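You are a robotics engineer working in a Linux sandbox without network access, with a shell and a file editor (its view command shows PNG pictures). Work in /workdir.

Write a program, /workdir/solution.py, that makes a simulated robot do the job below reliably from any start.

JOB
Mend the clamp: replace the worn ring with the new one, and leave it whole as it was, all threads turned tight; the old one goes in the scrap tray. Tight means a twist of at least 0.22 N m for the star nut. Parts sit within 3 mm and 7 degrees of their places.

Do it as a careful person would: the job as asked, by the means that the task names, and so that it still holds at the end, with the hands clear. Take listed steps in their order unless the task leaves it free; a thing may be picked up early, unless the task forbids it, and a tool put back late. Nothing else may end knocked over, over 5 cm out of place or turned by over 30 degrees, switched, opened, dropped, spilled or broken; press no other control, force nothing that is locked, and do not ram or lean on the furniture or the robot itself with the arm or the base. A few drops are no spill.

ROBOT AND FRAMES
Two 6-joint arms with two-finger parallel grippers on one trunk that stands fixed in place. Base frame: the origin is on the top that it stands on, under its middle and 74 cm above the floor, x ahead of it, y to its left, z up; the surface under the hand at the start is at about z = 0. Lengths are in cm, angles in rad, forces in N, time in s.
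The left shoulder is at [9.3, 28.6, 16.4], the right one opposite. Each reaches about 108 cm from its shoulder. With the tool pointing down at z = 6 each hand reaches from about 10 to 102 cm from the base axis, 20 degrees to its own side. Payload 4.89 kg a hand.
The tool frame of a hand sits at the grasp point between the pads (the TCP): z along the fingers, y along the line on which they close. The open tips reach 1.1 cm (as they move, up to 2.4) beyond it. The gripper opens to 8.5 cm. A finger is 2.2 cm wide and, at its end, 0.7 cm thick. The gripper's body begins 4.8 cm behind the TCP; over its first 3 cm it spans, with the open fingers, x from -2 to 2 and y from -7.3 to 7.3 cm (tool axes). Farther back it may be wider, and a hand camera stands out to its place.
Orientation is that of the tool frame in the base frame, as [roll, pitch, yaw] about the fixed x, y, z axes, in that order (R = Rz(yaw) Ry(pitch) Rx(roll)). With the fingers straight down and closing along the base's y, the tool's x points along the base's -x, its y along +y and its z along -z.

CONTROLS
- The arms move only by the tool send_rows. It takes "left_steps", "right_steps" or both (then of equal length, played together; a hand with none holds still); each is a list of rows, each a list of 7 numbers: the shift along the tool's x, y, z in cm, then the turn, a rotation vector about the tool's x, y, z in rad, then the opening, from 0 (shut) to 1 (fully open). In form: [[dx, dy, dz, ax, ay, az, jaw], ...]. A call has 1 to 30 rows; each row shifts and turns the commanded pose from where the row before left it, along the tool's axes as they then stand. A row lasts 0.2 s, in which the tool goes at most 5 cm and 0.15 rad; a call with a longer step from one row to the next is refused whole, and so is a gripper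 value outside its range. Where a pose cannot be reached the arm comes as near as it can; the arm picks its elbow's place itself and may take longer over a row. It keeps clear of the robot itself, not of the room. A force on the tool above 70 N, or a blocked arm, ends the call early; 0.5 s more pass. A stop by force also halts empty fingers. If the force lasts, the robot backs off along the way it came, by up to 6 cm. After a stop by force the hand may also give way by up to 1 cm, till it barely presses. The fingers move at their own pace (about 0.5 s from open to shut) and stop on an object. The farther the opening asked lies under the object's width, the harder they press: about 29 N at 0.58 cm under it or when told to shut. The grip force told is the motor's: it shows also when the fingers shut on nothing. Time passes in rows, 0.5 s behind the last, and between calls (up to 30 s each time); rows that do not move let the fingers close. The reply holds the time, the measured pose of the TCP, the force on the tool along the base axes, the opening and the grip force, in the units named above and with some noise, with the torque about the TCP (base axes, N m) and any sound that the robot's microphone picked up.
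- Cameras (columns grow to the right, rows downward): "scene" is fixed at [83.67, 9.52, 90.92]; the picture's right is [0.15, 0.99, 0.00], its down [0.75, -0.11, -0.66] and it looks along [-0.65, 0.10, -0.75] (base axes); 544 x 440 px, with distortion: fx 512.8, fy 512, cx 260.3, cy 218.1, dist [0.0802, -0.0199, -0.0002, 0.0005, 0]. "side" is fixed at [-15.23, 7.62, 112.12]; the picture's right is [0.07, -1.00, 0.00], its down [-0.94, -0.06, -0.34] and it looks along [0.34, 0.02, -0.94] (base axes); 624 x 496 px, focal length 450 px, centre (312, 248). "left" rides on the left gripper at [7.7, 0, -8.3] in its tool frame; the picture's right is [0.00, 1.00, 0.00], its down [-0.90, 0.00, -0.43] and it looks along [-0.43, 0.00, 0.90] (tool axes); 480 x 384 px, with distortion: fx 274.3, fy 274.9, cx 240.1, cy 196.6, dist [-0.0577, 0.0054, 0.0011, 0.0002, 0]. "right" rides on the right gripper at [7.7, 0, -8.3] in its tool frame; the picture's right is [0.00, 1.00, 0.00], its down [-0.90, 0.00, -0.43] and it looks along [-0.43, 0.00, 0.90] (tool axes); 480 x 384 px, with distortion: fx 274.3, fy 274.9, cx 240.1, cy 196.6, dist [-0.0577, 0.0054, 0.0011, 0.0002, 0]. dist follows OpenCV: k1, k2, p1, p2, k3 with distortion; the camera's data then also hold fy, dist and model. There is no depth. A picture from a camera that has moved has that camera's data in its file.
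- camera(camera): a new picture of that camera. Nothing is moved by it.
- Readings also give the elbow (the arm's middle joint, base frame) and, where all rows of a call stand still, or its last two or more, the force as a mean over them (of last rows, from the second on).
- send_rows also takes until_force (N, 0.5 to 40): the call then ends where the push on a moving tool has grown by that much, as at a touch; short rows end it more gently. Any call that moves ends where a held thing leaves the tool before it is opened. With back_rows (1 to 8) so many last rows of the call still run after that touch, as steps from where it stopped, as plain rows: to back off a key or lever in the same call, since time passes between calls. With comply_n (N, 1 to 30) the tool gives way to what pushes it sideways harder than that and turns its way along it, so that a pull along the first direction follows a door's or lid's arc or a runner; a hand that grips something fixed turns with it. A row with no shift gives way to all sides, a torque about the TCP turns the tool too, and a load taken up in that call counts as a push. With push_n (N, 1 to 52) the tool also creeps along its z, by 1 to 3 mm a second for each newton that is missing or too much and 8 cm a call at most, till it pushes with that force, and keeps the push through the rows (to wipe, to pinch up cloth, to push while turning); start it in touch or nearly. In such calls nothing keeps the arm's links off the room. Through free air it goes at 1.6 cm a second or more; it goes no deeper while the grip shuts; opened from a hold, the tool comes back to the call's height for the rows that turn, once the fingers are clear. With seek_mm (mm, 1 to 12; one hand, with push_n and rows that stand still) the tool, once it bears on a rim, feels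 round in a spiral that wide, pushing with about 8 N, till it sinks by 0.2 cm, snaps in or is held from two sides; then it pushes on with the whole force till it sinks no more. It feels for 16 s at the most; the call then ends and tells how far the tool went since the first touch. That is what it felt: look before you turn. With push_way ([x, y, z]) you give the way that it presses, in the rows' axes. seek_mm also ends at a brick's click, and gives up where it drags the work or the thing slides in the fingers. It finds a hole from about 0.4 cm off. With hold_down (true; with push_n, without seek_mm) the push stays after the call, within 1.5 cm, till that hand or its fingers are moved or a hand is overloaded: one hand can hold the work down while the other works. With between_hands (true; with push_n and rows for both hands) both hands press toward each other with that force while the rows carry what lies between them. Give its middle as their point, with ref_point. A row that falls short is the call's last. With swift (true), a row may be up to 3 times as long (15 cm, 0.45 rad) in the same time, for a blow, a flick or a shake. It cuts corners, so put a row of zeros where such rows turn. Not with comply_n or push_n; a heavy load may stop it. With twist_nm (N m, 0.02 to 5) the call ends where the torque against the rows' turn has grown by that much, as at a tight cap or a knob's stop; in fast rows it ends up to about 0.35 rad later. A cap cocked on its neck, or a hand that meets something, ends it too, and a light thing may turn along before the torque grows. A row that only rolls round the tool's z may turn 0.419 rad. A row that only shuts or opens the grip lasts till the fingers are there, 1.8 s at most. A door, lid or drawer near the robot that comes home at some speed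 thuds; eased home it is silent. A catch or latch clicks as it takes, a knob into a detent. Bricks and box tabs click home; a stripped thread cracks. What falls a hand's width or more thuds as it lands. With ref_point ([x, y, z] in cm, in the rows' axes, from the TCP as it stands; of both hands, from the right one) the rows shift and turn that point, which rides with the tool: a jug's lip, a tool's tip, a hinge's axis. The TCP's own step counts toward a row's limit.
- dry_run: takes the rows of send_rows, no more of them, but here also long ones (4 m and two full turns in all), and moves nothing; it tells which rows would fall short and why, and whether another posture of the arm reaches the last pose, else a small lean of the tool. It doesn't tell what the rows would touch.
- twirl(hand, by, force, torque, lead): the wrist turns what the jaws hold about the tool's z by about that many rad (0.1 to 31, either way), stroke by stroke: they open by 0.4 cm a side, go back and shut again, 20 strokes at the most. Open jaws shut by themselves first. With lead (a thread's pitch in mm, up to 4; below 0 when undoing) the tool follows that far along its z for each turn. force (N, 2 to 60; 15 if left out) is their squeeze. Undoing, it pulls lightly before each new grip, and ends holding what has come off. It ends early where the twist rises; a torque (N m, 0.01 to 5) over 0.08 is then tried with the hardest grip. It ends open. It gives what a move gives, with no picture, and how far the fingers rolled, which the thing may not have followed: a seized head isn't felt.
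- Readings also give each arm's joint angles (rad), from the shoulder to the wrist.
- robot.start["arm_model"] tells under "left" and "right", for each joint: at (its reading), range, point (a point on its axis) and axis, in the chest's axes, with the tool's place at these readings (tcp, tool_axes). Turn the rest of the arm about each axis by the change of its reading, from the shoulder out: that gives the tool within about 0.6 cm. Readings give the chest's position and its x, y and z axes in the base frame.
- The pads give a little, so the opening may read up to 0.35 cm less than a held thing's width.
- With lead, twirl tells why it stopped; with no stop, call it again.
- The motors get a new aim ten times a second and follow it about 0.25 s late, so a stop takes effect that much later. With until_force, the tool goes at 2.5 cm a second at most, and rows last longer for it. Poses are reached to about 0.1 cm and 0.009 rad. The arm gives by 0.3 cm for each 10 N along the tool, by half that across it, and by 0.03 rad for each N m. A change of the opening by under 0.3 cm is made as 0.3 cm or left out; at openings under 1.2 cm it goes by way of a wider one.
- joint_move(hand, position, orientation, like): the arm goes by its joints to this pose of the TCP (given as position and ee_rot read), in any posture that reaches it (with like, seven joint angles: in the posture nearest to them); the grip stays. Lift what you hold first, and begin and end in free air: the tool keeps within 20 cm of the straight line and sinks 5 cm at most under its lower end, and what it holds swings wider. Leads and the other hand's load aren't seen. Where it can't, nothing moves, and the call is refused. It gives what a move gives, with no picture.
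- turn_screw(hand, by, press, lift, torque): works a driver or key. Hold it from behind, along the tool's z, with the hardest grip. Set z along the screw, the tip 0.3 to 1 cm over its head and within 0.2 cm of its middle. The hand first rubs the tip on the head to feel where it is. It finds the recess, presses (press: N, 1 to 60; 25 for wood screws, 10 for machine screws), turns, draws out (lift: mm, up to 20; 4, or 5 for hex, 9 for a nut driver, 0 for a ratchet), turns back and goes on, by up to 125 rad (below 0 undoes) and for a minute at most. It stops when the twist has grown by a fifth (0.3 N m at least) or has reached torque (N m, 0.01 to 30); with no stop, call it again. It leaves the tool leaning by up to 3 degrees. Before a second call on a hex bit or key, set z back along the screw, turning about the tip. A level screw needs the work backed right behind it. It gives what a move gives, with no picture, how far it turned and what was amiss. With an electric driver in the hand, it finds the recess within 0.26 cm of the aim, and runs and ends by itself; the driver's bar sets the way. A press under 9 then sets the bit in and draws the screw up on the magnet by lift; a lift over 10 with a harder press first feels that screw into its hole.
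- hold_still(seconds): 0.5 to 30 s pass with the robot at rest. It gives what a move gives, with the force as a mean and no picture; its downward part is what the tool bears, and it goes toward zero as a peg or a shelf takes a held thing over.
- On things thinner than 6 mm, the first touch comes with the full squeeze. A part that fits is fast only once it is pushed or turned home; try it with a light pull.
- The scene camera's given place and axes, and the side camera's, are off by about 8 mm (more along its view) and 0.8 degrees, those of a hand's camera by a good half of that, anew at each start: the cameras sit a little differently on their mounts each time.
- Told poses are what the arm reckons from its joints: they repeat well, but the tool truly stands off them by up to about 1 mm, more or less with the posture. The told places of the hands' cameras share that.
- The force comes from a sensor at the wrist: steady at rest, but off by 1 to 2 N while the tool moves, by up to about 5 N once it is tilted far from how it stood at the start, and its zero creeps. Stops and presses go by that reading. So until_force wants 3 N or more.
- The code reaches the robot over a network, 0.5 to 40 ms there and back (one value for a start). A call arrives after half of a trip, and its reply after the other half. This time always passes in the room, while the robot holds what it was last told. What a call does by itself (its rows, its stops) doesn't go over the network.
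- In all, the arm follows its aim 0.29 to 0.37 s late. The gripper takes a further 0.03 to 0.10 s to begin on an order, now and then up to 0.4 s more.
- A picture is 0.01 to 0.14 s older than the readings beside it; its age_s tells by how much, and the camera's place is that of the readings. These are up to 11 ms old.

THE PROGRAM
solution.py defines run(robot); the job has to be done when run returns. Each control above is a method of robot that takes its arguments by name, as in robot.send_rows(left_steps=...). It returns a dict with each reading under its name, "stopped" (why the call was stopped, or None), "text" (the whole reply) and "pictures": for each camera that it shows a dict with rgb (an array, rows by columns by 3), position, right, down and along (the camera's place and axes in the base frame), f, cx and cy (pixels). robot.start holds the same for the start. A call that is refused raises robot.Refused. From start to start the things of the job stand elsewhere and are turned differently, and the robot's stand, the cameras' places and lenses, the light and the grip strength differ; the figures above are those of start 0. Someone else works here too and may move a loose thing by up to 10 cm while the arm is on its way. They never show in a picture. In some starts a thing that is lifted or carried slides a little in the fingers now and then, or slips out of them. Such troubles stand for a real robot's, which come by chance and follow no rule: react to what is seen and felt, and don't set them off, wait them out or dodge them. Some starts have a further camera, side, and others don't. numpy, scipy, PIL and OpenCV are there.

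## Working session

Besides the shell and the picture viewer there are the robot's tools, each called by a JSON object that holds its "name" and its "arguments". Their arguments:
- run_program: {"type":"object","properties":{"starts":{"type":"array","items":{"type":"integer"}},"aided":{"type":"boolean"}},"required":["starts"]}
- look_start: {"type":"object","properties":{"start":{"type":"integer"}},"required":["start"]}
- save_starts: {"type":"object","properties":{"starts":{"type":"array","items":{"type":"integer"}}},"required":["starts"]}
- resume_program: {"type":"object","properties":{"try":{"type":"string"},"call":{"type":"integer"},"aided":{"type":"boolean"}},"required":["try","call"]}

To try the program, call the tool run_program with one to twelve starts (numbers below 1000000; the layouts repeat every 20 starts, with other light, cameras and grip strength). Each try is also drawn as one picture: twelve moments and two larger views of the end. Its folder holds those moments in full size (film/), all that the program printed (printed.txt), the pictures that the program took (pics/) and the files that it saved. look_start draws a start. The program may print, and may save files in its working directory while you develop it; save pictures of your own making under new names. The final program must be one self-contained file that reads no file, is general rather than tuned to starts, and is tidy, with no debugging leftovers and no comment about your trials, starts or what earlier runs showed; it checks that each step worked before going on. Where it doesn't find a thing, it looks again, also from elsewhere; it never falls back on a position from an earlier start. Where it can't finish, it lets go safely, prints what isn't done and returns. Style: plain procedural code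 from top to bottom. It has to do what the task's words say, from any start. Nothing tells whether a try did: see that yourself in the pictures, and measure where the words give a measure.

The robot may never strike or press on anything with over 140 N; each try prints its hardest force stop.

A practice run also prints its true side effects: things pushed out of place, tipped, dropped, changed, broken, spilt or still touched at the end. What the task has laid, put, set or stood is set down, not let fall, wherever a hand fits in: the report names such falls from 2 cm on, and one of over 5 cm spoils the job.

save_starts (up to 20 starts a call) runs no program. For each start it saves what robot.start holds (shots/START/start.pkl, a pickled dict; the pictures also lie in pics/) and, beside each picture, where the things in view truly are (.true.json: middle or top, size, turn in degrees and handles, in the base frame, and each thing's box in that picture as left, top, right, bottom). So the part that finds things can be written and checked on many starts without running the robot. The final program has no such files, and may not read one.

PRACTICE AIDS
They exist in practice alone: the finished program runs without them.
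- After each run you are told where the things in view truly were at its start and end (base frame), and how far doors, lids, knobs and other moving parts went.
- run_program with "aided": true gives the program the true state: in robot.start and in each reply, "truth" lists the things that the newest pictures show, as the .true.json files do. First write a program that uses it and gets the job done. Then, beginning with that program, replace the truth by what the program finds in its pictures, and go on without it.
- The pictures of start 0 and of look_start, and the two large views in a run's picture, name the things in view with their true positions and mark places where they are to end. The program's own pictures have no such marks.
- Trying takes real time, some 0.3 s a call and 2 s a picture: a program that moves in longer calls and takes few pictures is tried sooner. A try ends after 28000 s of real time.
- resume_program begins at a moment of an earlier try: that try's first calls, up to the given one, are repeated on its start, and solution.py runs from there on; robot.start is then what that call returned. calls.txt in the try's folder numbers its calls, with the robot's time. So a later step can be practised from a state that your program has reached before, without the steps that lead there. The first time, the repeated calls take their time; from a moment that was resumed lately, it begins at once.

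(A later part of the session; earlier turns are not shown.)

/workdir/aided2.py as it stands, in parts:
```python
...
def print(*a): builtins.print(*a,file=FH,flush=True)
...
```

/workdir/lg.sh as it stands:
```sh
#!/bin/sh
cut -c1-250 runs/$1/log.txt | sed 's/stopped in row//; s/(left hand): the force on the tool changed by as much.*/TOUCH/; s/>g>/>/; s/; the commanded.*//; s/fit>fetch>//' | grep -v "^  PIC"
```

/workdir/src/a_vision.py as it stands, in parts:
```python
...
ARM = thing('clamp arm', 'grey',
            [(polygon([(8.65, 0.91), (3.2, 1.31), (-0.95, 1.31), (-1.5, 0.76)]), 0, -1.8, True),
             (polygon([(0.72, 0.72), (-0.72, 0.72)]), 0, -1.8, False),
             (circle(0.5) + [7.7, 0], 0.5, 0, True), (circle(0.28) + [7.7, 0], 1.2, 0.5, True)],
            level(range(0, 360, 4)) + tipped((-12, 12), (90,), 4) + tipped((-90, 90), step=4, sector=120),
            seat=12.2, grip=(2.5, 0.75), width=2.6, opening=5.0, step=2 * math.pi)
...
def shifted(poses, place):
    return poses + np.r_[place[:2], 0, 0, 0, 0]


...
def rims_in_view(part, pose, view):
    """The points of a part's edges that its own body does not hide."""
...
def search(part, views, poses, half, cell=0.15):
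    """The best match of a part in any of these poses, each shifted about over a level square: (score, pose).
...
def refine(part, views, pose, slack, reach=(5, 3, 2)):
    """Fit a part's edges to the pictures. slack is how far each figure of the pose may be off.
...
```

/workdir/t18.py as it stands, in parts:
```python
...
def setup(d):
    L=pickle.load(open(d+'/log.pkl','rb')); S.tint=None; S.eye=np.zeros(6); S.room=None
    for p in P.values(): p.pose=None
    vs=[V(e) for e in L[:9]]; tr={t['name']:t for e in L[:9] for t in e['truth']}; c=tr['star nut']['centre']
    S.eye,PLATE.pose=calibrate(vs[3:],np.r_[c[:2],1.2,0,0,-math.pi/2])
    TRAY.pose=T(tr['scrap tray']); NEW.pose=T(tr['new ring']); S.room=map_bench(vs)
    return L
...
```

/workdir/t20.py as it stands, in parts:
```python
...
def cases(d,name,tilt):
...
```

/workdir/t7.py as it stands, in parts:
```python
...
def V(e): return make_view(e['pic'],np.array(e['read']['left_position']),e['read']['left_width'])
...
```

```bash
cd /workdir && grep "= hunt clamp arm" runs/029_start100/log.txt runs/029_start107/log.txt runs/029_start104/log.txt| cut -c1-170; cat > t23.py <<'EOF'
from t20 import *
for d,i in (('runs/029_start100',138),('runs/029_start107',114)):
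    L=setup(d); t=[c for c in cases(d,'clamp arm',0) if c[0]==i][0][1]; views=[V(e) for e in L[i:i+3]]
    for poses in ARM.rests:
        s,x=search(ARM,views,shifted(poses,np.array(t['centre'])+[.5,-.5,0]),2.5)
        q,y=refine(ARM,views,x,[.5,.5,.3,.15,.15,.15]); n=sum(len(rims_in_view(ARM,y,v)) for v in views)
        print('%.2f %.2f %d %.0f'%(s,q,n,(q-.35)*n),y)
EOF
python3 t23.py
```

```text
runs/029_start100/log.txt:  = hunt clamp arm [10.63 15.53  1.86  0.   -0.   -1.57] true [ 10.6   15.56   1.8  -90.     0.  ] cpu 5.7
runs/029_start100/log.txt:  = hunt clamp arm [10.89 15.32  1.79  0.19 -0.02 -1.69] true [ 10.93  15.33   1.8  -97.     0.  ] cpu 7.8
runs/029_start100/log.txt:  = hunt clamp arm [ 9.48 25.04  1.83 -0.   -0.   -2.44] true [   9.43   24.99    1.8  -140.      0.  ] cpu 59.0
runs/029_start100/log.txt:  = hunt clamp arm [ 34.52 -18.91   1.83  -0.     0.    -1.57] true [ 34.5  -18.94   1.8  -90.     0.  ] cpu 8.1
runs/029_start107/log.txt:  = hunt clamp arm [ 14.16 -10.99   1.77   0.    -0.    -1.6 ] true [ 14.06 -10.94   1.8  -91.     0.  ] cpu 5.2
runs/029_start107/log.txt:  = hunt clamp arm [14.34 -9.2   1.8   0.   -0.   -1.61] true [ 14.32  -9.14   1.8  -92.     0.  ] cpu 7.5
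runs/029_start107/log.txt:  = hunt clamp arm [14.76 -7.94  1.78  0.16 -0.01 -1.87] true [  14.74   -7.9     1.8  -107.      0.  ] cpu 8.2
runs/029_start104/log.txt:  = hunt clamp arm [15.46  7.44  1.83  0.    0.   -1.57] true [ 15.5    7.46   1.8  -90.     0.  ] cpu 6.7
runs/029_start104/log.txt:  = hunt clamp arm [15.51  9.12  1.91  0.    0.   -1.58] true [ 15.5    9.06   1.8  -90.     0.  ] cpu 8.1
runs/029_start104/log.txt:  = hunt clamp arm [15.65  9.92  1.89  0.   -0.   -1.4 ] true [ 15.68   9.91   1.8  -80.     0.  ] cpu 7.7
0.69 0.71 665 241 [10.9  15.32  1.75  0.19 -0.02 -1.7 ]
0.50 0.48 680 87 [10.61 14.97  3.28  0.16  0.24 -1.65]
0.54 0.70 664 232 [10.9  15.32  1.79  0.19 -0.03 -1.7 ]
0.40 0.40 680 37 [ 9.12  8.3   0.95 -1.52 -0.05  1.42]
0.17 0.18 672 -112 [11.91 14.98  1.2  -1.52  0.09 -2.11]
0.38 0.40 679 35 [11.68 15.18  1.79 -1.61  0.07 -1.68]
0.41 0.47 606 72 [10.85  8.07  1.43  1.41  0.05  1.48]
0.18 0.17 667 -121 [15.98  9.57  1.23  1.55 -0.04  2.15]
0.38 0.41 678 42 [10.15 15.45  0.96  1.47 -0.02 -1.7 ]
0.47 0.52 664 110 [10.88 15.34  2.    0.18 -0.1  -1.71]
0.70 0.76 683 279 [14.76 -7.94  1.81  0.16 -0.01 -1.87]
0.52 0.52 681 114 [14.55 -7.82  3.33  0.16  0.14 -1.85]
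0.55 0.67 685 221 [14.76 -7.93  1.87  0.16 -0.08 -1.89]
0.41 0.39 675 24 [ 11.78 -14.5    1.15  -1.59  -0.04   1.25]
0.25 0.19 669 -104 [15.49 -8.25  1.32 -1.64 -0.05 -2.15]
0.42 0.38 674 23 [15.5  -8.21  1.68 -1.66  0.02 -1.85]
0.42 0.42 586 40 [ 13.39 -15.05   1.59   1.45   0.15   1.28]
0.23 0.18 674 -118 [13.92 -7.39  1.47  1.48 -0.02 -2.15]
0.44 0.38 676 23 [14.03 -7.72  1.15  1.48 -0.03 -1.89]
0.49 0.48 682 91 [14.55 -7.82  3.34  0.15 -0.02 -1.88]
```

{"name": "run_program", "arguments": {"starts": [121,120,135,127], "aided": true}}

```text
start 121: the program ran to its end; ended at 1118 s after 395 calls; force stops 1, the hardest at 70 N; side effects: none; picture: runs/030_start121/film.png
truly, at the start (base frame, cm): new ring middle [16.9, -0.5, 0.7], turned 6.0 degrees; clamp arm middle [27.5, -5.6, 11.9], turned -90.0 degrees; chip guard middle [27.5, -2.0, 8.0], turned -90.0 degrees; star nut middle [27.5, -2.0, 13.4], turned -90.0 degrees; swing scrap top [26.5, -26.0, 0.4], turned -90.0 degrees; leaflet middle [52.0, -1.4, 13.3], turned -86.0 degrees
truly, at the end (base frame, cm): new ring middle [27.5, -2.0, 7.7], turned -83.0 degrees; clamp arm middle [27.6, -5.6, 11.9], turned -90.0 degrees; chip guard middle [27.5, -2.0, 8.0], turned -90.0 degrees; star nut middle [27.5, -2.0, 13.4], turned 87.0 degrees; worn ring middle [26.4, -26.0, 1.1], turned -90.0 degrees; swing scrap top [26.5, -26.0, 0.4], turned -90.0 degrees; leaflet middle [52.0, -1.4, 13.3], turned -86.0 degrees; scrap tray middle [26.5, -26.0, 1.5], turned -90.0 degrees
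DROP [35.5, 17.8, 1.3] -11.0 90
Trying again: the clamp arm slipped out of the fingers
Trying again: the hand met something
The clamp is mended.

start 120: the program ran to its end; ended at 2322 s after 1068 calls; force stops 0; side effects: none; picture: runs/030_start120/film.png
truly, at the start (base frame, cm): new ring middle [3.7, 14.0, 0.7], turned -11.0 degrees; clamp arm middle [22.5, 4.4, 11.9], turned -90.0 degrees; chip guard middle [22.5, 8.0, 8.0], turned -90.0 degrees; star nut middle [22.5, 8.0, 13.4], turned -90.0 degrees; swing scrap top [21.5, -16.0, 0.4], turned -90.0 degrees; leaflet middle [47.1, 13.9, 13.3], turned -85.0 degrees; leaflet middle [85.1, 7.0, 13.3], turned 90.0 degrees
truly, at the end (base frame, cm): new ring middle [22.5, 8.0, 7.7], turned 135.0 degrees; clamp arm middle [17.8, 11.7, 1.5], turned -120.0 degrees; chip guard middle [22.5, 8.0, 8.0], turned -91.0 degrees; star nut middle [27.1, 21.5, 1.2], turned 90.0 degrees; worn ring middle [21.5, -15.8, 1.1], turned -90.0 degrees; swing scrap top [21.5, -16.0, 0.4], turned -90.0 degrees; leaflet middle [47.1, 13.9, 13.3], turned -85.0 degrees; scrap tray middle [21.5, -16.0, 1.5], turned -90.0 degrees
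Trying again: the hand cannot get to where it has to
Trying again: the hand did not get to the clamp arm
Trying again: the hand did not get to the clamp arm
Trying again: the hand did not get to the clamp arm
Trying again: the hand did not get to the clamp arm
Stopped: the hand did not get to the clamp arm. Not done: fit the clamp arm, screw the star nut tight.

start 135: the program ran to its end; ended at 877 s after 422 calls; force stops 0; side effects: none; picture: runs/030_start135/film.png
truly, at the start (base frame, cm): new ring middle [6.8, 6.9, 0.7], turned 162.0 degrees; clamp arm middle [22.5, 9.4, 11.9], turned -90.0 degrees; chip guard middle [22.5, 13.0, 8.0], turned -90.0 degrees; star nut middle [22.5, 13.0, 13.4], turned -90.0 degrees; swing scrap top [21.5, -11.0, 0.4], turned -90.0 degrees; leaflet middle [50.1, 5.7, 13.3], turned -96.0 degrees
truly, at the end (base frame, cm): new ring middle [22.5, 13.0, 7.7], turned -153.0 degrees; clamp arm middle [11.7, 13.3, 1.5], turned -119.0 degrees; chip guard middle [22.5, 13.0, 8.0], turned -90.0 degrees; star nut middle [28.2, 26.0, 1.2], turned 92.0 degrees; worn ring middle [21.5, -11.1, 1.1], turned -90.0 degrees; swing scrap top [21.5, -11.0, 0.4], turned -90.0 degrees; scrap tray middle [21.5, -11.0, 1.5], turned -90.0 degrees; leaflet middle [50.1, 5.7, 13.3], turned -96.0 degrees
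DROP [34.5, 27.9, 1.3] -56.0 90
Trying again: the clamp arm slipped out of the fingers
Trying again: the hand cannot get to where it has to
Trying again: the hand met something
Trying again: the hand met something
Trying again: row 1 steps farther than a row can; nothing moved
Stopped: the hand met something. Not done: fit the clamp arm, screw the star nut tight.

start 127: the program ran to its end; ended at 1057 s after 364 calls; force stops 0; side effects: none; picture: runs/030_start127/film.png
truly, at the start (base frame, cm): new ring middle [34.9, 9.1, 0.7], turned -111.0 degrees; clamp arm middle [27.5, -5.6, 11.9], turned -90.0 degrees; chip guard middle [27.5, -2.0, 8.0], turned -90.0 degrees; star nut middle [27.5, -2.0, 13.4], turned -90.0 degrees; swing scrap top [26.5, -26.0, 0.4], turned -90.0 degrees; leaflet middle [51.1, 3.1, 13.3], turned -84.0 degrees
truly, at the end (base frame, cm): new ring middle [27.4, -2.0, 7.7], turned -88.0 degrees; clamp arm middle [27.5, -5.5, 11.9], turned -90.0 degrees; chip guard middle [27.5, -2.0, 8.0], turned -89.0 degrees; star nut middle [27.5, -2.0, 13.4], turned 87.0 degrees; worn ring middle [26.5, -26.1, 1.1], turned -102.0 degrees; swing scrap top [26.5, -26.0, 0.4], turned -90.0 degrees; leaflet middle [51.1, 3.1, 13.3], turned -84.0 degrees; scrap tray middle [26.5, -26.0, 1.5], turned -90.0 degrees
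Trying again: the clamp arm slipped out of the fingers
DROP [27.8, 16.7, 1.3] -26.0 90
Trying again: the clamp arm slipped out of the fingers
The clamp is mended.
```

```bash
cd /workdir && F='grep -v "^    search\|examine>\|>examine \|look_round>\|    refine"'; echo 127; ./lg.sh 030_start127 | eval $F | sed -n '/DROP/,$p' | cut -c1-200 | sed -n '6,45p'; echo 121;  ./lg.sh 030_start121 | eval $F | sed -n '/DROP/,$p' | cut -c1-250 | grep -A14 "IN .* tilt 90" | head -60
```

```text
127
fetch>locate>seen_on_clamp>travel 564.8 [27.52, -2.05, 18.07] F [-0.5, -0.1, 1.2] w 4.0  | 
  = seen_on_clamp clamp arm None true [ 24.6   18.26   1.6  -26.    90.  ] cpu 1.9
    search clamp arm 0.05 [37.71 19.93  1.8   0.    0.    1.95]
    search clamp arm 0.05 [34.97 25.48  3.56  0.    0.21 -1.15]
    search clamp arm 0.06 [37.67 19.69  2.07  0.   -0.21  1.99]
    search clamp arm 0.09 [37.19 18.85  1.31 -1.57  0.    1.88]
    search clamp arm 0.08 [39.87 23.2   1.31 -1.57  0.    3.  ]
    search clamp arm 0.04 [32.82 23.79  1.31 -1.57  0.   -0.07]
    search clamp arm 0.05 [33.35 20.85  1.31  1.57  0.    0.49]
    search clamp arm 0.08 [39.96 23.29  1.31  1.57  0.    3.07]
    search clamp arm 0.08 [37.67 25.68  1.31  1.57  0.   -2.02]
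    search clamp arm 0.05 [37.23 18.87  3.3   0.    0.    1.82]
  = examine clamp arm None true [ 24.6   18.26   1.6  -26.    90.  ] cpu 9.7
  = search_bench clamp arm [(0.603173166513443, array([24.36, 18.73,  1.31, -1.57,  0.  , -0.42])), (0.39582008868455887, array([42.92,  1.23,  1.31,  1.57,  0.  ,  1.68]))] true [ 24.6   18.26   1.6 
    search clamp arm 0.45 [30.92 14.95  1.8   0.    0.    2.72]
    search clamp arm 0.42 [24.56 17.76  3.56  0.    0.21 -0.45]
    search clamp arm 0.43 [24.05 17.88  2.07  0.   -0.21 -0.38]
    search clamp arm 0.21 [23.92 19.1   1.31 -1.57  0.    0.  ]
    search clamp arm 0.51 [29.92 13.86  1.31 -1.57  0.    2.65]
    search clamp arm 0.58 [24.66 18.43  1.31 -1.57  0.   -0.42]
    search clamp arm 0.22 [23.92 17.45  1.31  1.57  0.    0.  ]
    search clamp arm 0.57 [31.19 15.52  1.31  1.57  0.    2.72]
    search clamp arm 0.58 [23.96 16.83  1.31  1.57  0.   -0.42]
    search clamp arm 0.40 [24.08 17.85  3.3   0.    0.   -0.42]
  = examine clamp arm [24.66 18.48  1.5  -1.57  0.07 -0.44] true [ 24.6   18.26   1.6  -26.    90.  ] cpu 11.5
  = hunt clamp arm [24.66 18.48  1.5  -1.57  0.07 -0.44] true [ 24.6   18.26   1.6  -26.    90.  ] cpu 93.2
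  = best_aim clamp arm [26.5  16.55  3.61 -0.44  0.    0.  ] true [ 24.6   18.26   1.6  -26.    90.  ] cpu 0.0
pick_up>approach>travel 667.3 [26.52, 16.6, 18.06] F [-0.5, -0.2, 0.1] w 8.52  | 
pick_up>approach>set_jaws 668.8 [26.52, 16.6, 18.06] F [-0.5, 0.2, 0.0] w 5.04  | 
pick_up>approach 669.6 [26.51, 16.49, 17.91] F [-0.4, 0.0, 0.2] w 5.04  | 
    search clamp arm 0.75 [24.66 18.48  1.5  -1.57  0.07 -0.44]
  = seen_lying clamp arm [24.68 18.44  1.5  -1.57  0.07 -0.44] true [ 24.6   18.26   1.6  -26.    90.  ] cpu 1.2
pick_up>approach 675.2 [26.49, 16.54, 8.67] F [-0.5, -0.2, 0.7] w 5.04  | 
    search clamp arm 0.76 [24.68 18.44  1.5  -1.57  0.07 -0.44]
  = seen_lying clamp arm [24.68 18.42  1.5  -1.57  0.07 -0.44] true [ 24.6   18.26   1.6  -26.    90.  ] cpu 0.1
pick_up>approach 678.0 [26.54, 16.55, 4.45] F [-1.1, -0.6, 0.5] w 5.04  |  6 TOUCH
pick_up>approach 679.0 [26.53, 16.55, 4.4] F [-0.7, -0.6, 0.9] w 5.04  | 
fetch>pick_up>approach>rise>rise 680.7 [26.47, 16.44, 18.02] F [-0.6, 0.1, 0.0] w 5.04  | 
    search clamp arm 0.43 [24.31 17.85  1.8   0.    0.   -0.49]
    search clamp arm 0.41 [24.53 17.68  3.56  0.    0.21 -0.45]
121
pick_up>rise>set_jaws 488.2 [38.47, 24.85, 17.96] F [-0.5, 0.4, 0.9] w 0.0 IN [-2.75 -7.11 16.67] tilt 90 | 
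free_the_hand 489.7 [38.47, 24.85, 17.96] F [-0.6, 0.4, 1.2] w 0.0  | 
free_the_hand>set_jaws 491.1 [38.47, 24.85, 17.96] F [-0.1, 0.1, 1.2] w 4.0  | 
free_the_hand>rise>rise 491.9 [38.46, 24.83, 18.04] F [-0.5, 0.1, 1.0] w 4.0  | 
fetch>locate>seen_on_clamp>travel 494.5 [27.46, -2.05, 18.05] F [-0.8, 0.6, 1.0] w 4.0  | 
  = seen_on_clamp clamp arm None true [ 32.01  18.48   1.6  -11.    90.  ] cpu 2.0
    search clamp arm 0.12 [39.79 20.85  1.8   0.    0.    2.72]
    search clamp arm 0.14 [39.5  22.18  3.56  0.    0.21  3.11]
    search clamp arm 0.14 [39.82 20.97  2.07  0.   -0.21  2.76]
    search clamp arm 0.15 [32.36 21.85  1.31 -1.57  0.    0.21]
    search clamp arm 0.12 [38.64 19.96  1.31 -1.57  0.    2.51]
    search clamp arm 0.18 [32.78 24.03  1.31 -1.57  0.   -0.42]
    search clamp arm 0.08 [32.57 21.03  1.31  1.57  0.    0.28]
    search clamp arm 0.24 [39.38 21.36  1.31  1.57  0.    2.79]
    search clamp arm 0.10 [32.73 23.94  1.31  1.57  0.   -0.56]
--
pick_up>rise>rise 606.7 [34.46, 18.54, 18.0] F [-0.7, 0.7, -2.6] w 1.81 IN [-1.19 -0.62  2.5 ] tilt 90 | 
  = free_spot clamp arm (array([  8.04, -18.55,   3.56,  -0.  ,   0.21,  -1.57]), array([  9.38, -20.79,   3.17,  -1.57,   0.  ,   0.9 ])) true [ 31.91  18.48  15.8  -11.    90.  ] cpu 2.3
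pick_up>park>travel 612.1 [27.54, -2.06, 19.93] F [-0.6, 0.7, -2.1] w 1.81 IN [-1.14 -0.57  2.42] tilt 90 | 
pick_up>park>travel 614.5 [9.45, -20.83, 17.96] F [2.3, 3.8, -0.6] w 1.81 IN [-1.07 -0.57  2.42] tilt 38 | 
pick_up>park>set_down 619.4 [9.42, -20.74, 7.17] F [1.7, 4.0, -0.3] w 1.81 IN [-1.16 -0.61  2.48] tilt 38 | 
fetch>pick_up>park>set_down>feel_down 623.4 [9.46, -20.78, 3.0] F [1.9, 3.3, -0.5] w 1.81 IN [-1.12 -0.62  2.39] tilt 38 |  17 TOUCH
fetch>pick_up>park>set_down>feel_down 624.4 [9.46, -20.79, 3.02] F [2.0, 3.4, -0.2] w 1.81 IN [-1.11 -0.6   2.41] tilt 38 | 
fetch>pick_up>park>set_down>release>set_jaws 625.8 [9.46, -20.78, 3.01] F [2.0, 3.3, 2.0] w 2.48  | 
pick_up>park>set_down 628.6 [11.85, -20.72, 4.87] F [2.0, 3.2, 2.9] w 2.43  | 
pick_up>park>set_down 629.6 [11.76, -20.76, 9.16] F [2.0, 3.4, 2.3] w 2.43  | 
fetch>pick_up>park>rise>rise 630.8 [11.75, -20.77, 18.03] F [1.0, 3.6, 2.2] w 2.43  | 
    search clamp arm 0.70 [  8.33 -18.26   1.8    0.     0.    -1.61]
    search clamp arm 0.50 [  8.2  -18.55   3.56   0.     0.21  -1.57]
    search clamp arm 0.49 [  8.2  -18.27   2.07   0.    -0.21  -1.57]
    search clamp arm 0.40 [  7.18 -25.39   1.31  -1.57   0.     1.54]
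    search clamp arm 0.15 [  7.03 -26.13   1.31  -1.57   0.     2.09]
    search clamp arm 0.42 [  8.68 -18.4    1.31  -1.57   0.    -1.54]
--
pick_up>rise>rise 806.7 [36.71, 3.87, 18.04] F [-0.8, 0.3, -2.0] w 1.81 IN [-1.   -0.57  2.34] tilt 90 | stops so far: 1, the hardest at 70 N
  = free_spot clamp arm (array([  8.04, -18.55,   3.56,  -0.  ,   0.21,  -1.57]), array([  9.38, -20.79,   3.17,  -1.57,   0.  ,   0.9 ])) true [ 38.18   1.68  16.   111.    90.  ] cpu 2.7
pick_up>park>travel 816.1 [27.52, -2.12, 20.05] F [-0.7, 0.4, -1.9] w 1.81 IN [-0.97 -0.64  2.35] tilt 91 | stops so far: 1, the hardest at 70 N
pick_up>park>travel 818.5 [9.35, -20.71, 17.92] F [1.6, 3.8, -0.3] w 1.81 IN [-0.98 -0.61  2.4 ] tilt 39 | stops so far: 1, the hardest at 70 N
pick_up>park>set_down 823.4 [9.34, -20.75, 7.18] F [1.4, 3.6, -0.5] w 1.81 IN [-0.95 -0.63  2.36] tilt 39 | stops so far: 1, the hardest at 70 N
fetch>pick_up>park>set_down>feel_down 827.3 [9.31, -20.77, 2.97] F [1.8, 3.4, -0.6] w 1.81 IN [-1.02 -0.61  2.34] tilt 38 | stops so far: 1, the hardest at 70 N /  17 TOUCH
fetch>pick_up>park>set_down>feel_down 828.3 [9.31, -20.78, 2.98] F [1.5, 4.0, -0.5] w 1.81 IN [-1.01 -0.6   2.35] tilt 38 | stops so far: 1, the hardest at 70 N
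fetch>pick_up>park>set_down>release>set_jaws 829.7 [9.32, -20.78, 2.99] F [1.9, 3.6, 3.1] w 2.43  | stops so far: 1, the hardest at 70 N
pick_up>park>set_down 832.4 [11.7, -20.8, 4.85] F [1.6, 3.5, 2.4] w 2.43  | stops so far: 1, the hardest at 70 N
pick_up>park>set_down 833.4 [11.67, -20.74, 9.17] F [2.2, 4.0, 2.6] w 2.43  | stops so far: 1, the hardest at 70 N
fetch>pick_up>park>rise>rise 834.6 [11.68, -20.77, 18.02] F [1.4, 4.1, 2.3] w 2.43  | stops so far: 1, the hardest at 70 N
    search clamp arm 0.70 [  7.78 -18.11   1.8    0.     0.    -1.54]
    search clamp arm 0.47 [  7.75 -18.4    3.56   0.     0.21  -1.57]
    search clamp arm 0.48 [  7.6  -18.12   2.07   0.    -0.21  -1.57]
    search clamp arm 0.37 [  6.98 -26.01   1.31  -1.57   0.     1.61]
```

```bash
cd /workdir && F='grep -v "^    search\|examine>\|>examine \|look_round>\|    refine"'; echo 120; ./lg.sh 030_start120 | eval $F | grep "clamp arm\|free_spot" | cut -c1-170 | head -24; ./lg.sh 030_start120 | eval $F | sed -n '/seen_on_clamp chip guard/,$p' | cut -c1-220 | head -40
```

```text
120
  = free_spot star nut (array([27.01, 21.48,  2.4 ,  0.  ,  0.  , -1.56]), array([27.01, 21.48,  2.9 , -1.56,  0.  ,  0.  ])) true [ 22.5   8.   17.3 -71.    1. ] cpu 1.3
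  = free_spot clamp arm (array([10.51, 12.48,  1.8 ,  0.  ,  0.  , -1.56]), array([10.53,  9.98,  2.55, -1.56,  0.  ,  0.  ])) true [ 22.5    8.06  17.2  -90.     1.  ] c
    search clamp arm 0.67 [10.51 12.48  1.8   0.    0.   -1.56]
  = seen_lying clamp arm [10.52 12.48  1.8   0.    0.   -1.56] true [ 10.6   12.46   1.8  -90.     0.  ] cpu 0.8
  = free_spot chip guard (array([ 36.01, -19.02,   1.9 ,   0.  ,   0.  ,  -1.56]), array([ 36.01, -19.02,   2.4 ,  -1.56,   0.  ,   0.  ])) true [ 22.5    8.    17.45 -90
  = free_spot new ring (array([ 10.51, -16.02,   1.35,   0.  ,   0.  ,   0.01]), array([ 11.01, -16.01,   2.62,   0.01,   0.3 ,   0.  ])) true [ 9.3  18.   16.68 -6.    0
  = best_aim clamp arm [10.55  9.98  2.55 -1.56  0.    0.  ] true [ 10.6   12.46   1.8  -90.     0.  ] cpu 0.0
    search clamp arm 0.67 [10.52 12.48  1.8   0.    0.   -1.56]
  = seen_lying clamp arm [10.54 12.48  1.8   0.    0.   -1.56] true [ 10.6   12.46   1.8  -90.     0.  ] cpu 3.0
    search clamp arm 0.67 [10.54 12.48  1.8   0.    0.   -1.56]
  = seen_lying clamp arm [10.54 12.45  1.8   0.    0.   -1.56] true [ 10.6   12.46   1.8  -90.     0.  ] cpu 1.1
    search clamp arm 0.60 [10.54 12.45  1.8   0.    0.   -1.56]
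  = seen_lying clamp arm [10.53 12.44  1.8   0.    0.   -1.56] true [ 10.6   12.46   1.8  -90.     0.  ] cpu 0.9
  = free_spot clamp arm (array([10.51, 15.48,  1.8 ,  0.  ,  0.  , -1.56]), array([ 8.94, 12.97,  2.42, -1.56,  0.  , -1.2 ])) true [ 10.44  12.46  17.2  -89.     0.  ] c
  = seen_on_clamp clamp arm None true [  19.58   14.78    1.8  -120.    180.  ] cpu 2.2
    search clamp arm 0.02 [ 7.37 13.19  1.8   0.    0.   -0.77]
    search clamp arm 0.02 [11.96 13.19  3.56  0.    0.21 -2.2 ]
    search clamp arm 0.02 [12.23  8.28  2.07  0.   -0.21  2.27]
    search clamp arm 0.04 [11.24  9.32  1.31 -1.57  0.    2.02]
    search clamp arm 0.09 [12.11  7.85  1.31 -1.57  0.    2.3 ]
    search clamp arm 0.04 [ 7.39 13.09  1.31 -1.57  0.   -0.7 ]
    search clamp arm 0.02 [5.26 6.85 1.31 1.57 0.   1.61]
    search clamp arm 0.05 [12.11 13.27  1.31  1.57  0.   -2.3 ]
    search clamp arm 0.06 [ 7.32 13.17  1.31  1.57  0.   -0.84]
  = seen_on_clamp chip guard [22.5   7.98  8.84 -0.    0.01 -1.56] true [ 22.5    8.     8.95 -91.     0.  ] cpu 0.9
  = best_aim clamp arm [10.55  9.98  2.55 -1.56  0.    0.  ] true [ 10.6   12.46   1.8  -90.     0.  ] cpu 0.0
pick_up>approach>travel 615.2 [10.54, 10.05, 17.93] F [0.1, 0.3, 0.3] w 7.28  | head pan, tilt: [0.01, 1.25]
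pick_up>approach>set_jaws 616.3 [10.55, 10.05, 17.93] F [0.3, 0.4, 0.2] w 5.0  | head pan, tilt: [0.01, 1.25]
pick_up>approach 617.2 [10.53, 9.98, 18.03] F [0.3, 0.6, -0.2] w 5.0  | head pan, tilt: [0.01, 1.25]
    search clamp arm 0.67 [10.52 12.48  1.8   0.    0.   -1.56]
  = seen_lying clamp arm [10.54 12.48  1.8   0.    0.   -1.56] true [ 10.6   12.46   1.8  -90.     0.  ] cpu 3.0
pick_up>approach 625.2 [10.56, 9.96, 7.53] F [0.1, 0.7, 0.3] w 5.0  | head pan, tilt: [0.01, 1.25]
    search clamp arm 0.67 [10.54 12.48  1.8   0.    0.   -1.56]
  = seen_lying clamp arm [10.54 12.45  1.8   0.    0.   -1.56] true [ 10.6   12.46   1.8  -90.     0.  ] cpu 1.1
pick_up>approach 629.0 [10.51, 9.92, 2.58] F [0.3, 0.2, -0.2] w 5.0  | head pan, tilt: [0.01, 1.25]
    search clamp arm 0.60 [10.54 12.45  1.8   0.    0.   -1.56]
  = seen_lying clamp arm [10.53 12.44  1.8   0.    0.   -1.56] true [ 10.6   12.46   1.8  -90.     0.  ] cpu 0.9
pick_up>approach 630.8 [10.49, 9.93, 2.57] F [0.4, 0.6, 0.1] w 5.0  | head pan, tilt: [0.01, 1.25]
pick_up>shut_on>set_jaws 632.3 [10.5, 9.94, 2.57] F [0.5, 0.6, 0.1] w 2.6  | head pan, tilt: [0.01, 1.25]
pick_up>rise>rise 634.6 [10.52, 10.0, 18.03] F [0.5, 0.5, -3.7] w 2.6 IN [-1.1  -0.04  1.03] tilt 0 | head pan, tilt: [0.01, 1.25]
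  dry left hand would fall short: row 5, 6, 7 (row 5: joint 3 at its end (1 is at the shoulder); short by 2.9 cm and 0.192 rad; no clear posture reaches the
  dry left hand would fall short: row 5, 6, 7 (row 5: the arm is stretched; short by 3.7 cm and 0.227 rad; no clear posture reaches the last pose from here;
  dry left hand would fall short: row 5, 6, 7 (row 5: joint 3 at its end (1 is at the shoulder); short by 4.4 cm and 0.262 rad; no clear posture reaches the
  = free_spot clamp arm (array([10.51, 15.48,  1.8 ,  0.  ,  0.  , -1.56]), array([ 8.94, 12.97,  2.42, -1.56,  0.  , -1.2 ])) true [ 10.44  12.46  17.2  -89.     0.  ] cpu 2.9
pick_up>rise>travel 640.6 [9.0, 12.97, 17.97] F [-0.4, -0.8, -4.1] w 2.6  | head pan, tilt: [0.01, 1.25]
pick_up>rise 642.1 [8.97, 12.92, 6.81] F [-0.7, -0.8, -3.5] w 2.6  | head pan, tilt: [0.01, 1.25]
pick_up>rise>set_jaws 643.7 [8.96, 12.95, 6.8] F [-0.5, -0.6, -0.4] w 5.04  | head pan, tilt: [0.01, 1.25]
pick_up>rise 646.2 [8.96, 12.95, 6.8] F [-0.6, -0.9, -0.4] w 5.04  | head pan, tilt: [0.01, 1.25]
pick_up>rise 647.3 [7.38, 12.97, 7.4] F [0.4, -0.5, -0.7] w 5.04  | head pan, tilt: [0.01, 1.25]
pick_up>rise 648.2 [7.39, 12.96, 7.41] F [0.4, -0.5, -0.7] w 5.04  | head pan, tilt: [0.01, 1.25]
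pick_up>rise 649.1 [7.39, 12.96, 7.41] F [0.4, -0.5, -0.7] w 5.04  | head pan, tilt: [0.01, 1.25]
free_the_hand 650.6 [7.39, 12.96, 7.41] F [0.2, -0.4, -0.7] w 5.04  | head pan, tilt: [0.01, 1.25]
free_the_hand>set_jaws 651.5 [7.39, 12.95, 7.41] F [0.1, -0.3, -0.6] w 6.57  | head pan, tilt: [0.01, 1.25]
free_the_hand>rise>rise 654.5 [7.39, 13.01, 18.01] F [-0.4, -0.4, -0.4] w 6.57  | head pan, tilt: [0.01, 1.25]
fetch>locate>seen_on_clamp>travel 657.4 [22.51, 7.87, 18.02] F [0.3, 0.2, 0.0] w 6.57  | head pan, tilt: [0.01, 1.25]
  = seen_on_clamp clamp arm None true [  19.58   14.78    1.8  -120.    180.  ] cpu 2.2
    search clamp arm 0.02 [ 7.37 13.19  1.8   0.    0.   -0.77]
    search clamp arm 0.02 [11.96 13.19  3.56  0.    0.21 -2.2 ]
    search clamp arm 0.02 [12.23  8.28  2.07  0.   -0.21  2.27]
    search clamp arm 0.04 [11.24  9.32  1.31 -1.57  0.    2.02]
    search clamp arm 0.09 [12.11  7.85  1.31 -1.57  0.    2.3 ]
    search clamp arm 0.04 [ 7.39 13.09  1.31 -1.57  0.   -0.7 ]
    search clamp arm 0.02 [5.26 6.85 1.31 1.57 0.   1.61]
    search clamp arm 0.05 [12.11 13.27  1.31  1.57  0.   -2.3 ]
```

```bash
cd /workdir && sed -i 's/| grep -v "^  PIC"/| grep -v "^  PIC" | sed "s\/head pan, tilt: \\[[^]]*\\]\/\/"/' lg.sh; cat > lq.sh <<'EOF'
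#!/bin/sh
./lg.sh $1 | grep -v '^    search\|examine>\|>examine \|look_round>\|    refine\|search_bench'
EOF
chmod +x lq.sh; echo 135; ./lq.sh 030_start135 | sed -n '/DROP/,$p' | cut -c1-250 | sed -n '/shut_on/,$p' | head -64; echo 121; ./lq.sh 030_start121 | grep -B5 -A3 "passed its limit\|stops so far: 1, the hardest at 70 N /  .*limit" | cut -c1-250 | head -20
```

```text
135
pick_up>shut_on>set_jaws 769.3 [33.1, 29.19, 3.74] F [-1.2, 1.0, 0.1] w 1.79  | 
pick_up>rise>rise 771.6 [32.97, 29.25, 17.94] F [-0.4, 0.5, -4.0] w 1.79 IN [-1.88  0.59  2.45] tilt 90 | 
  dry left hand would fall short: row 3, 4, 5 (row 3: the arm would meet the robot's body; short by 2.3 cm and 0.227 rad; no clear posture reaches the last 
  dry left hand would fall short: row 6, 7, 8 (row 6: the arm would meet the robot's body; short by 6.1 cm and 0.175 rad; another posture of the arm reaches
  dry left hand would fall short: row 6, 7, 8 (row 6: the arm would meet the robot's body; short by 4.8 cm and 0.14 rad; another posture of the arm reaches 
  dry left hand would fall short: row 6, 7, 8 (row 6: the arm would meet the robot's body; short by 6.8 cm and 0.192 rad; no clear posture reaches the last 
  = free_spot clamp arm (array([43.55, 38.47,  3.56, -0.  ,  0.21, -0.78]), array([44.22, 35.94,  3.17, -0.78,  0.  , -0.9 ])) true [ 32.56  30.99  15.8  -57.    90.  ] cpu 2.3
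pick_up>park>travel 776.0 [22.52, 12.96, 19.96] F [0.0, 1.1, -3.8] w 1.79 IN [-1.85  0.58  2.47] tilt 90 | 
pick_up>park>travel 779.7 [44.22, 35.9, 18.08] F [-2.1, -0.9, -5.5] w 1.79 IN [-1.78  0.59  2.47] tilt 38 | 
pick_up>park>set_down 784.8 [44.29, 35.99, 7.16] F [-1.8, -0.5, -4.8] w 1.79 IN [-1.86  0.58  2.43] tilt 38 | 
fetch>pick_up>park>set_down>feel_down 788.7 [44.31, 35.93, 3.04] F [-1.6, -0.6, -4.2] w 1.79 IN [-1.8   0.6   2.44] tilt 38 |  17 TOUCH
fetch>pick_up>park>set_down>feel_down 789.7 [44.31, 35.94, 3.05] F [-1.5, -0.5, -4.7] w 1.79 IN [-1.81  0.59  2.44] tilt 38 | 
fetch>pick_up>park>set_down>release>set_jaws 791.2 [44.3, 35.94, 3.04] F [-2.0, -1.0, -2.2] w 2.36  | 
pick_up>park>set_down 793.9 [42.71, 34.26, 4.92] F [-1.4, -0.1, -2.3] w 2.36  | 
pick_up>park>set_down 794.9 [42.7, 34.35, 9.14] F [-1.8, -0.4, -2.3] w 2.36  | 
fetch>pick_up>park>rise>rise 796.2 [42.67, 34.29, 18.02] F [-1.9, -0.4, -2.4] w 2.36  | 
  = examine clamp arm [43.71 37.81  1.85 -0.   -0.   -0.73] true [ 43.65  37.78   1.8  -42.     0.  ] cpu 6.5
  = hunt clamp arm [43.71 37.81  1.85 -0.   -0.   -0.73] true [ 43.65  37.78   1.8  -42.     0.  ] cpu 6.5
  = best_aim clamp arm [45.57 36.13  2.6  -0.73  0.    0.  ] true [ 43.65  37.78   1.8  -42.     0.  ] cpu 0.0
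pick_up>approach>travel 820.6 [45.53, 36.22, 17.98] F [-0.4, 0.3, -0.2] w 8.47  | 
pick_up>approach>set_jaws 821.5 [45.53, 36.23, 17.98] F [-0.3, 0.4, 0.0] w 5.02  | 
pick_up>approach 822.3 [45.58, 36.13, 17.98] F [0.1, 0.6, -0.8] w 5.02  | 
  = seen_lying clamp arm [43.71 37.84  1.85  0.    0.   -0.74] true [ 43.65  37.78   1.8  -42.     0.  ] cpu 3.1
pick_up>approach 830.2 [45.61, 36.13, 7.61] F [0.1, 0.5, 0.1] w 5.02  | 
  = seen_lying clamp arm [43.76 37.78  1.85  0.    0.   -0.73] true [ 43.65  37.78   1.8  -42.     0.  ] cpu 1.0
pick_up>approach 833.9 [45.61, 36.14, 2.67] F [0.2, 0.5, 0.3] w 5.02  | 
  = seen_lying clamp arm [43.77 37.76  1.85  0.    0.   -0.73] true [ 43.65  37.78   1.8  -42.     0.  ] cpu 0.7
pick_up>approach 835.5 [45.68, 36.07, 2.65] F [0.1, 0.3, -0.2] w 5.02  | 
pick_up>shut_on>set_jaws 837.0 [45.68, 36.07, 2.65] F [0.4, 1.0, 0.0] w 2.58  | 
pick_up>rise>rise 839.3 [45.57, 36.07, 18.01] F [-0.3, 0.6, -4.2] w 2.58 IN [-0.92 -0.07  1.11] tilt 0 | 
  dry left hand would fall short: row 4, 5, 6 (row 4: the arm would meet the robot's body; short by 0.7 cm and 0.681 rad; no clear posture reaches the last 
  dry left hand would fall short: row 4, 5, 6 (row 4: the arm would meet the robot's body; short by 0.9 cm and 0.663 rad; no clear posture reaches the last 
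  dry left hand would fall short: row 4, 5, 6 (row 4: the arm would meet the robot's body; short by 0.2 cm and 0.593 rad; no clear posture reaches the last 
  dry left hand would fall short: row 4, 5, 6 (row 4: the arm would meet the robot's body; short by 1.7 cm and 0.716 rad; no clear posture reaches the last 
  dry left hand would fall short: row 4, 5, 6 (row 4: the arm would meet the robot's body; short by 0.8 cm and 0.681 rad; another posture of the arm reaches
  dry left hand would fall short: row 3, 4, 5, 6 (row 3: the arm would meet the robot's body; short by 0.3 cm and 0.07 rad; no clear posture reaches the las
  dry left hand would fall short: row 3, 4, 5, 6 (row 3: the arm would meet the robot's body; short by 0.2 cm and 0.052 rad; no clear posture reaches the la
  dry left hand would fall short: row 4, 5, 6 (row 4: the arm would meet the robot's body; short by 0.5 cm and 0.576 rad; no clear posture reaches the last 
  dry left hand would fall short: row 4, 5, 6 (row 4: the arm would meet the robot's body; short by 0.2 cm and 0.454 rad; no clear posture reaches the last 
  dry left hand would fall short: row 4, 5, 6 (row 4: the arm would meet the robot's body; short by 1.2 cm and 0.646 rad; no clear posture reaches the last 
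  dry left hand would fall short: row 4, 5, 6 (row 4: the arm would meet the robot's body; short by 0.4 cm and 0.611 rad; no clear posture reaches the last 
  dry left hand would fall short: row 4, 5, 6 (row 4: the arm would meet the robot's body; short by 1.4 cm and 0.716 rad; no clear posture reaches the last 
  dry left hand would fall short: row 4, 5, 6 (row 4: the arm would meet the robot's body; short by 2.0 cm and 0.698 rad; no clear posture reaches the last 
  dry left hand would fall short: row 3, 4, 5, 6 (row 3: the arm would meet the robot's body; short by 0.1 cm and 0.052 rad; another posture of the arm reac
  dry left hand would fall short: row 4, 5, 6 (row 4: the arm would meet the robot's body; short by 2.8 cm and 0.716 rad; another posture of the arm reaches
  dry left hand would fall short: row 3, 4, 5, 6 (row 3: the arm would meet the robot's body; short by 0.4 cm and 0.105 rad; no clear posture reaches the la
  dry left hand would fall short: row 3, 4, 5, 6 (row 3: the arm would meet the robot's body; short by 0.2 cm and 0.07 rad; no clear posture reaches the las
  dry left hand would fall short: row 4, 5, 6 (row 4: the arm would meet the robot's body; short by 0.4 cm and 0.489 rad; no clear posture reaches the last 
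  dry left hand would fall short: row 4, 5, 6 (row 4: joint 6 at its end (1 is at the shoulder); short by 0.2 cm and 0.227 rad; another posture of the arm r
  dry left hand would fall short: row 4, 5, 6 (row 4: joint 6 at its end (1 is at the shoulder); short by 0.6 cm and 0.297 rad; another posture of the arm r
  = free_spot clamp arm (array([10.55, 14.47,  1.8 ,  0.  ,  0.  , -1.58]), array([ 8.95, 11.98,  2.42, -1.58,  0.  , -1.2 ])) true [ 43.55  37.78  17.1  -42.     0.  ] cpu 3.2
pick_up>rise>travel 845.5 [22.53, 12.88, 19.88] F [0.1, 1.2, -3.7] w 2.58  | 
pick_up>rise>travel 848.4 [8.97, 12.01, 17.86] F [-0.7, -1.5, -5.1] w 2.58  | 
pick_up>rise 849.8 [8.98, 12.06, 6.79] F [-0.9, -1.7, -4.8] w 2.58  | 
pick_up>rise>set_jaws 851.3 [9.02, 12.01, 6.75] F [-1.2, -1.2, -1.7] w 5.05  | 
pick_up>rise 853.9 [9.02, 12.01, 6.75] F [-1.0, -1.1, -2.0] w 5.05  | 
pick_up>rise 854.9 [6.71, 12.03, 7.71] F [-0.8, -1.3, -2.4] w 5.05  | 
pick_up>rise 855.8 [6.72, 12.01, 7.71] F [-0.8, -1.3, -2.2] w 5.05  | 
pick_up>rise 856.6 [6.72, 12.01, 7.71] F [-0.6, -1.5, -2.4] w 5.05  | 
free_the_hand 858.1 [6.72, 12.01, 7.71] F [-0.7, -1.3, -2.2] w 5.05  | 
free_the_hand>set_jaws 859.7 [6.66, 12.07, 7.73] F [-0.6, -1.1, -2.2] w 6.57  | 
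free_the_hand>rise>rise 861.2 [6.68, 12.04, 10.82] F [-0.8, -1.4, -1.7] w 6.57  | stops so far: 1 /  6 (left hand): the arm was blocked (arm near the robot's body)
free_the_hand>rise>rise 862.2 [6.68, 12.05, 10.81] F [-1.0, -1.1, -1.8] w 6.57  | stops so far: 1
free_the_hand 863.7 [6.67, 12.05, 10.81] F [-0.9, -1.3, -1.7] w 6.57  | stops so far: 1
121
  dry left hand would fall short: row 6, 7, 8 (row 6: the arm is stretched; short by 9.4 cm and 0.541 rad; no clear posture reaches the last pose from here)
  dry left hand would fall short: row 6, 7, 8 (row 6: the arm is stretched; short by 7.6 cm and 0.489 rad; no clear posture reaches the last pose from here)
  dry left hand would fall short: row 6, 7, 8 (row 6: joint 3 at its end (1 is at the shoulder); short by 8.4 cm and 0.524 rad; no clear posture reaches the
  = free_spot clamp arm (array([27.54, -2.05,  1.8 ,  0.  ,  0.  , -0.77]), array([28.24, -4.92,  2.42, -0.77,  0.  , -1.2 ])) true [  8.2  -18.24  17.2  -90.     0.  ] cpu 2.6
pick_up>rise>travel 685.3 [28.29, -4.97, 18.0] F [-3.4, 1.1, -3.4] w 2.59  | 
pick_up>rise 687.4 [28.94, -5.31, 14.63] F [-2.0, 2.3, 4.3] w 2.73  | stops so far: 1, the hardest at 70 N /  4 (left hand): the force on the tool passed its limit at 70 N (the readings 
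pick_up>rise 688.4 [28.91, -5.24, 14.74] F [-1.7, 0.5, -2.0] w 2.65  | stops so far: 1, the hardest at 70 N
free_the_hand 689.9 [28.91, -5.23, 14.74] F [-2.1, 0.9, -2.3] w 2.65  | stops so far: 1, the hardest at 70 N
free_the_hand>set_jaws 690.7 [28.96, -5.28, 14.71] F [-3.0, 0.9, -0.6] w 4.21  | heard: thud / stops so far: 1, the hardest at 70 N
```

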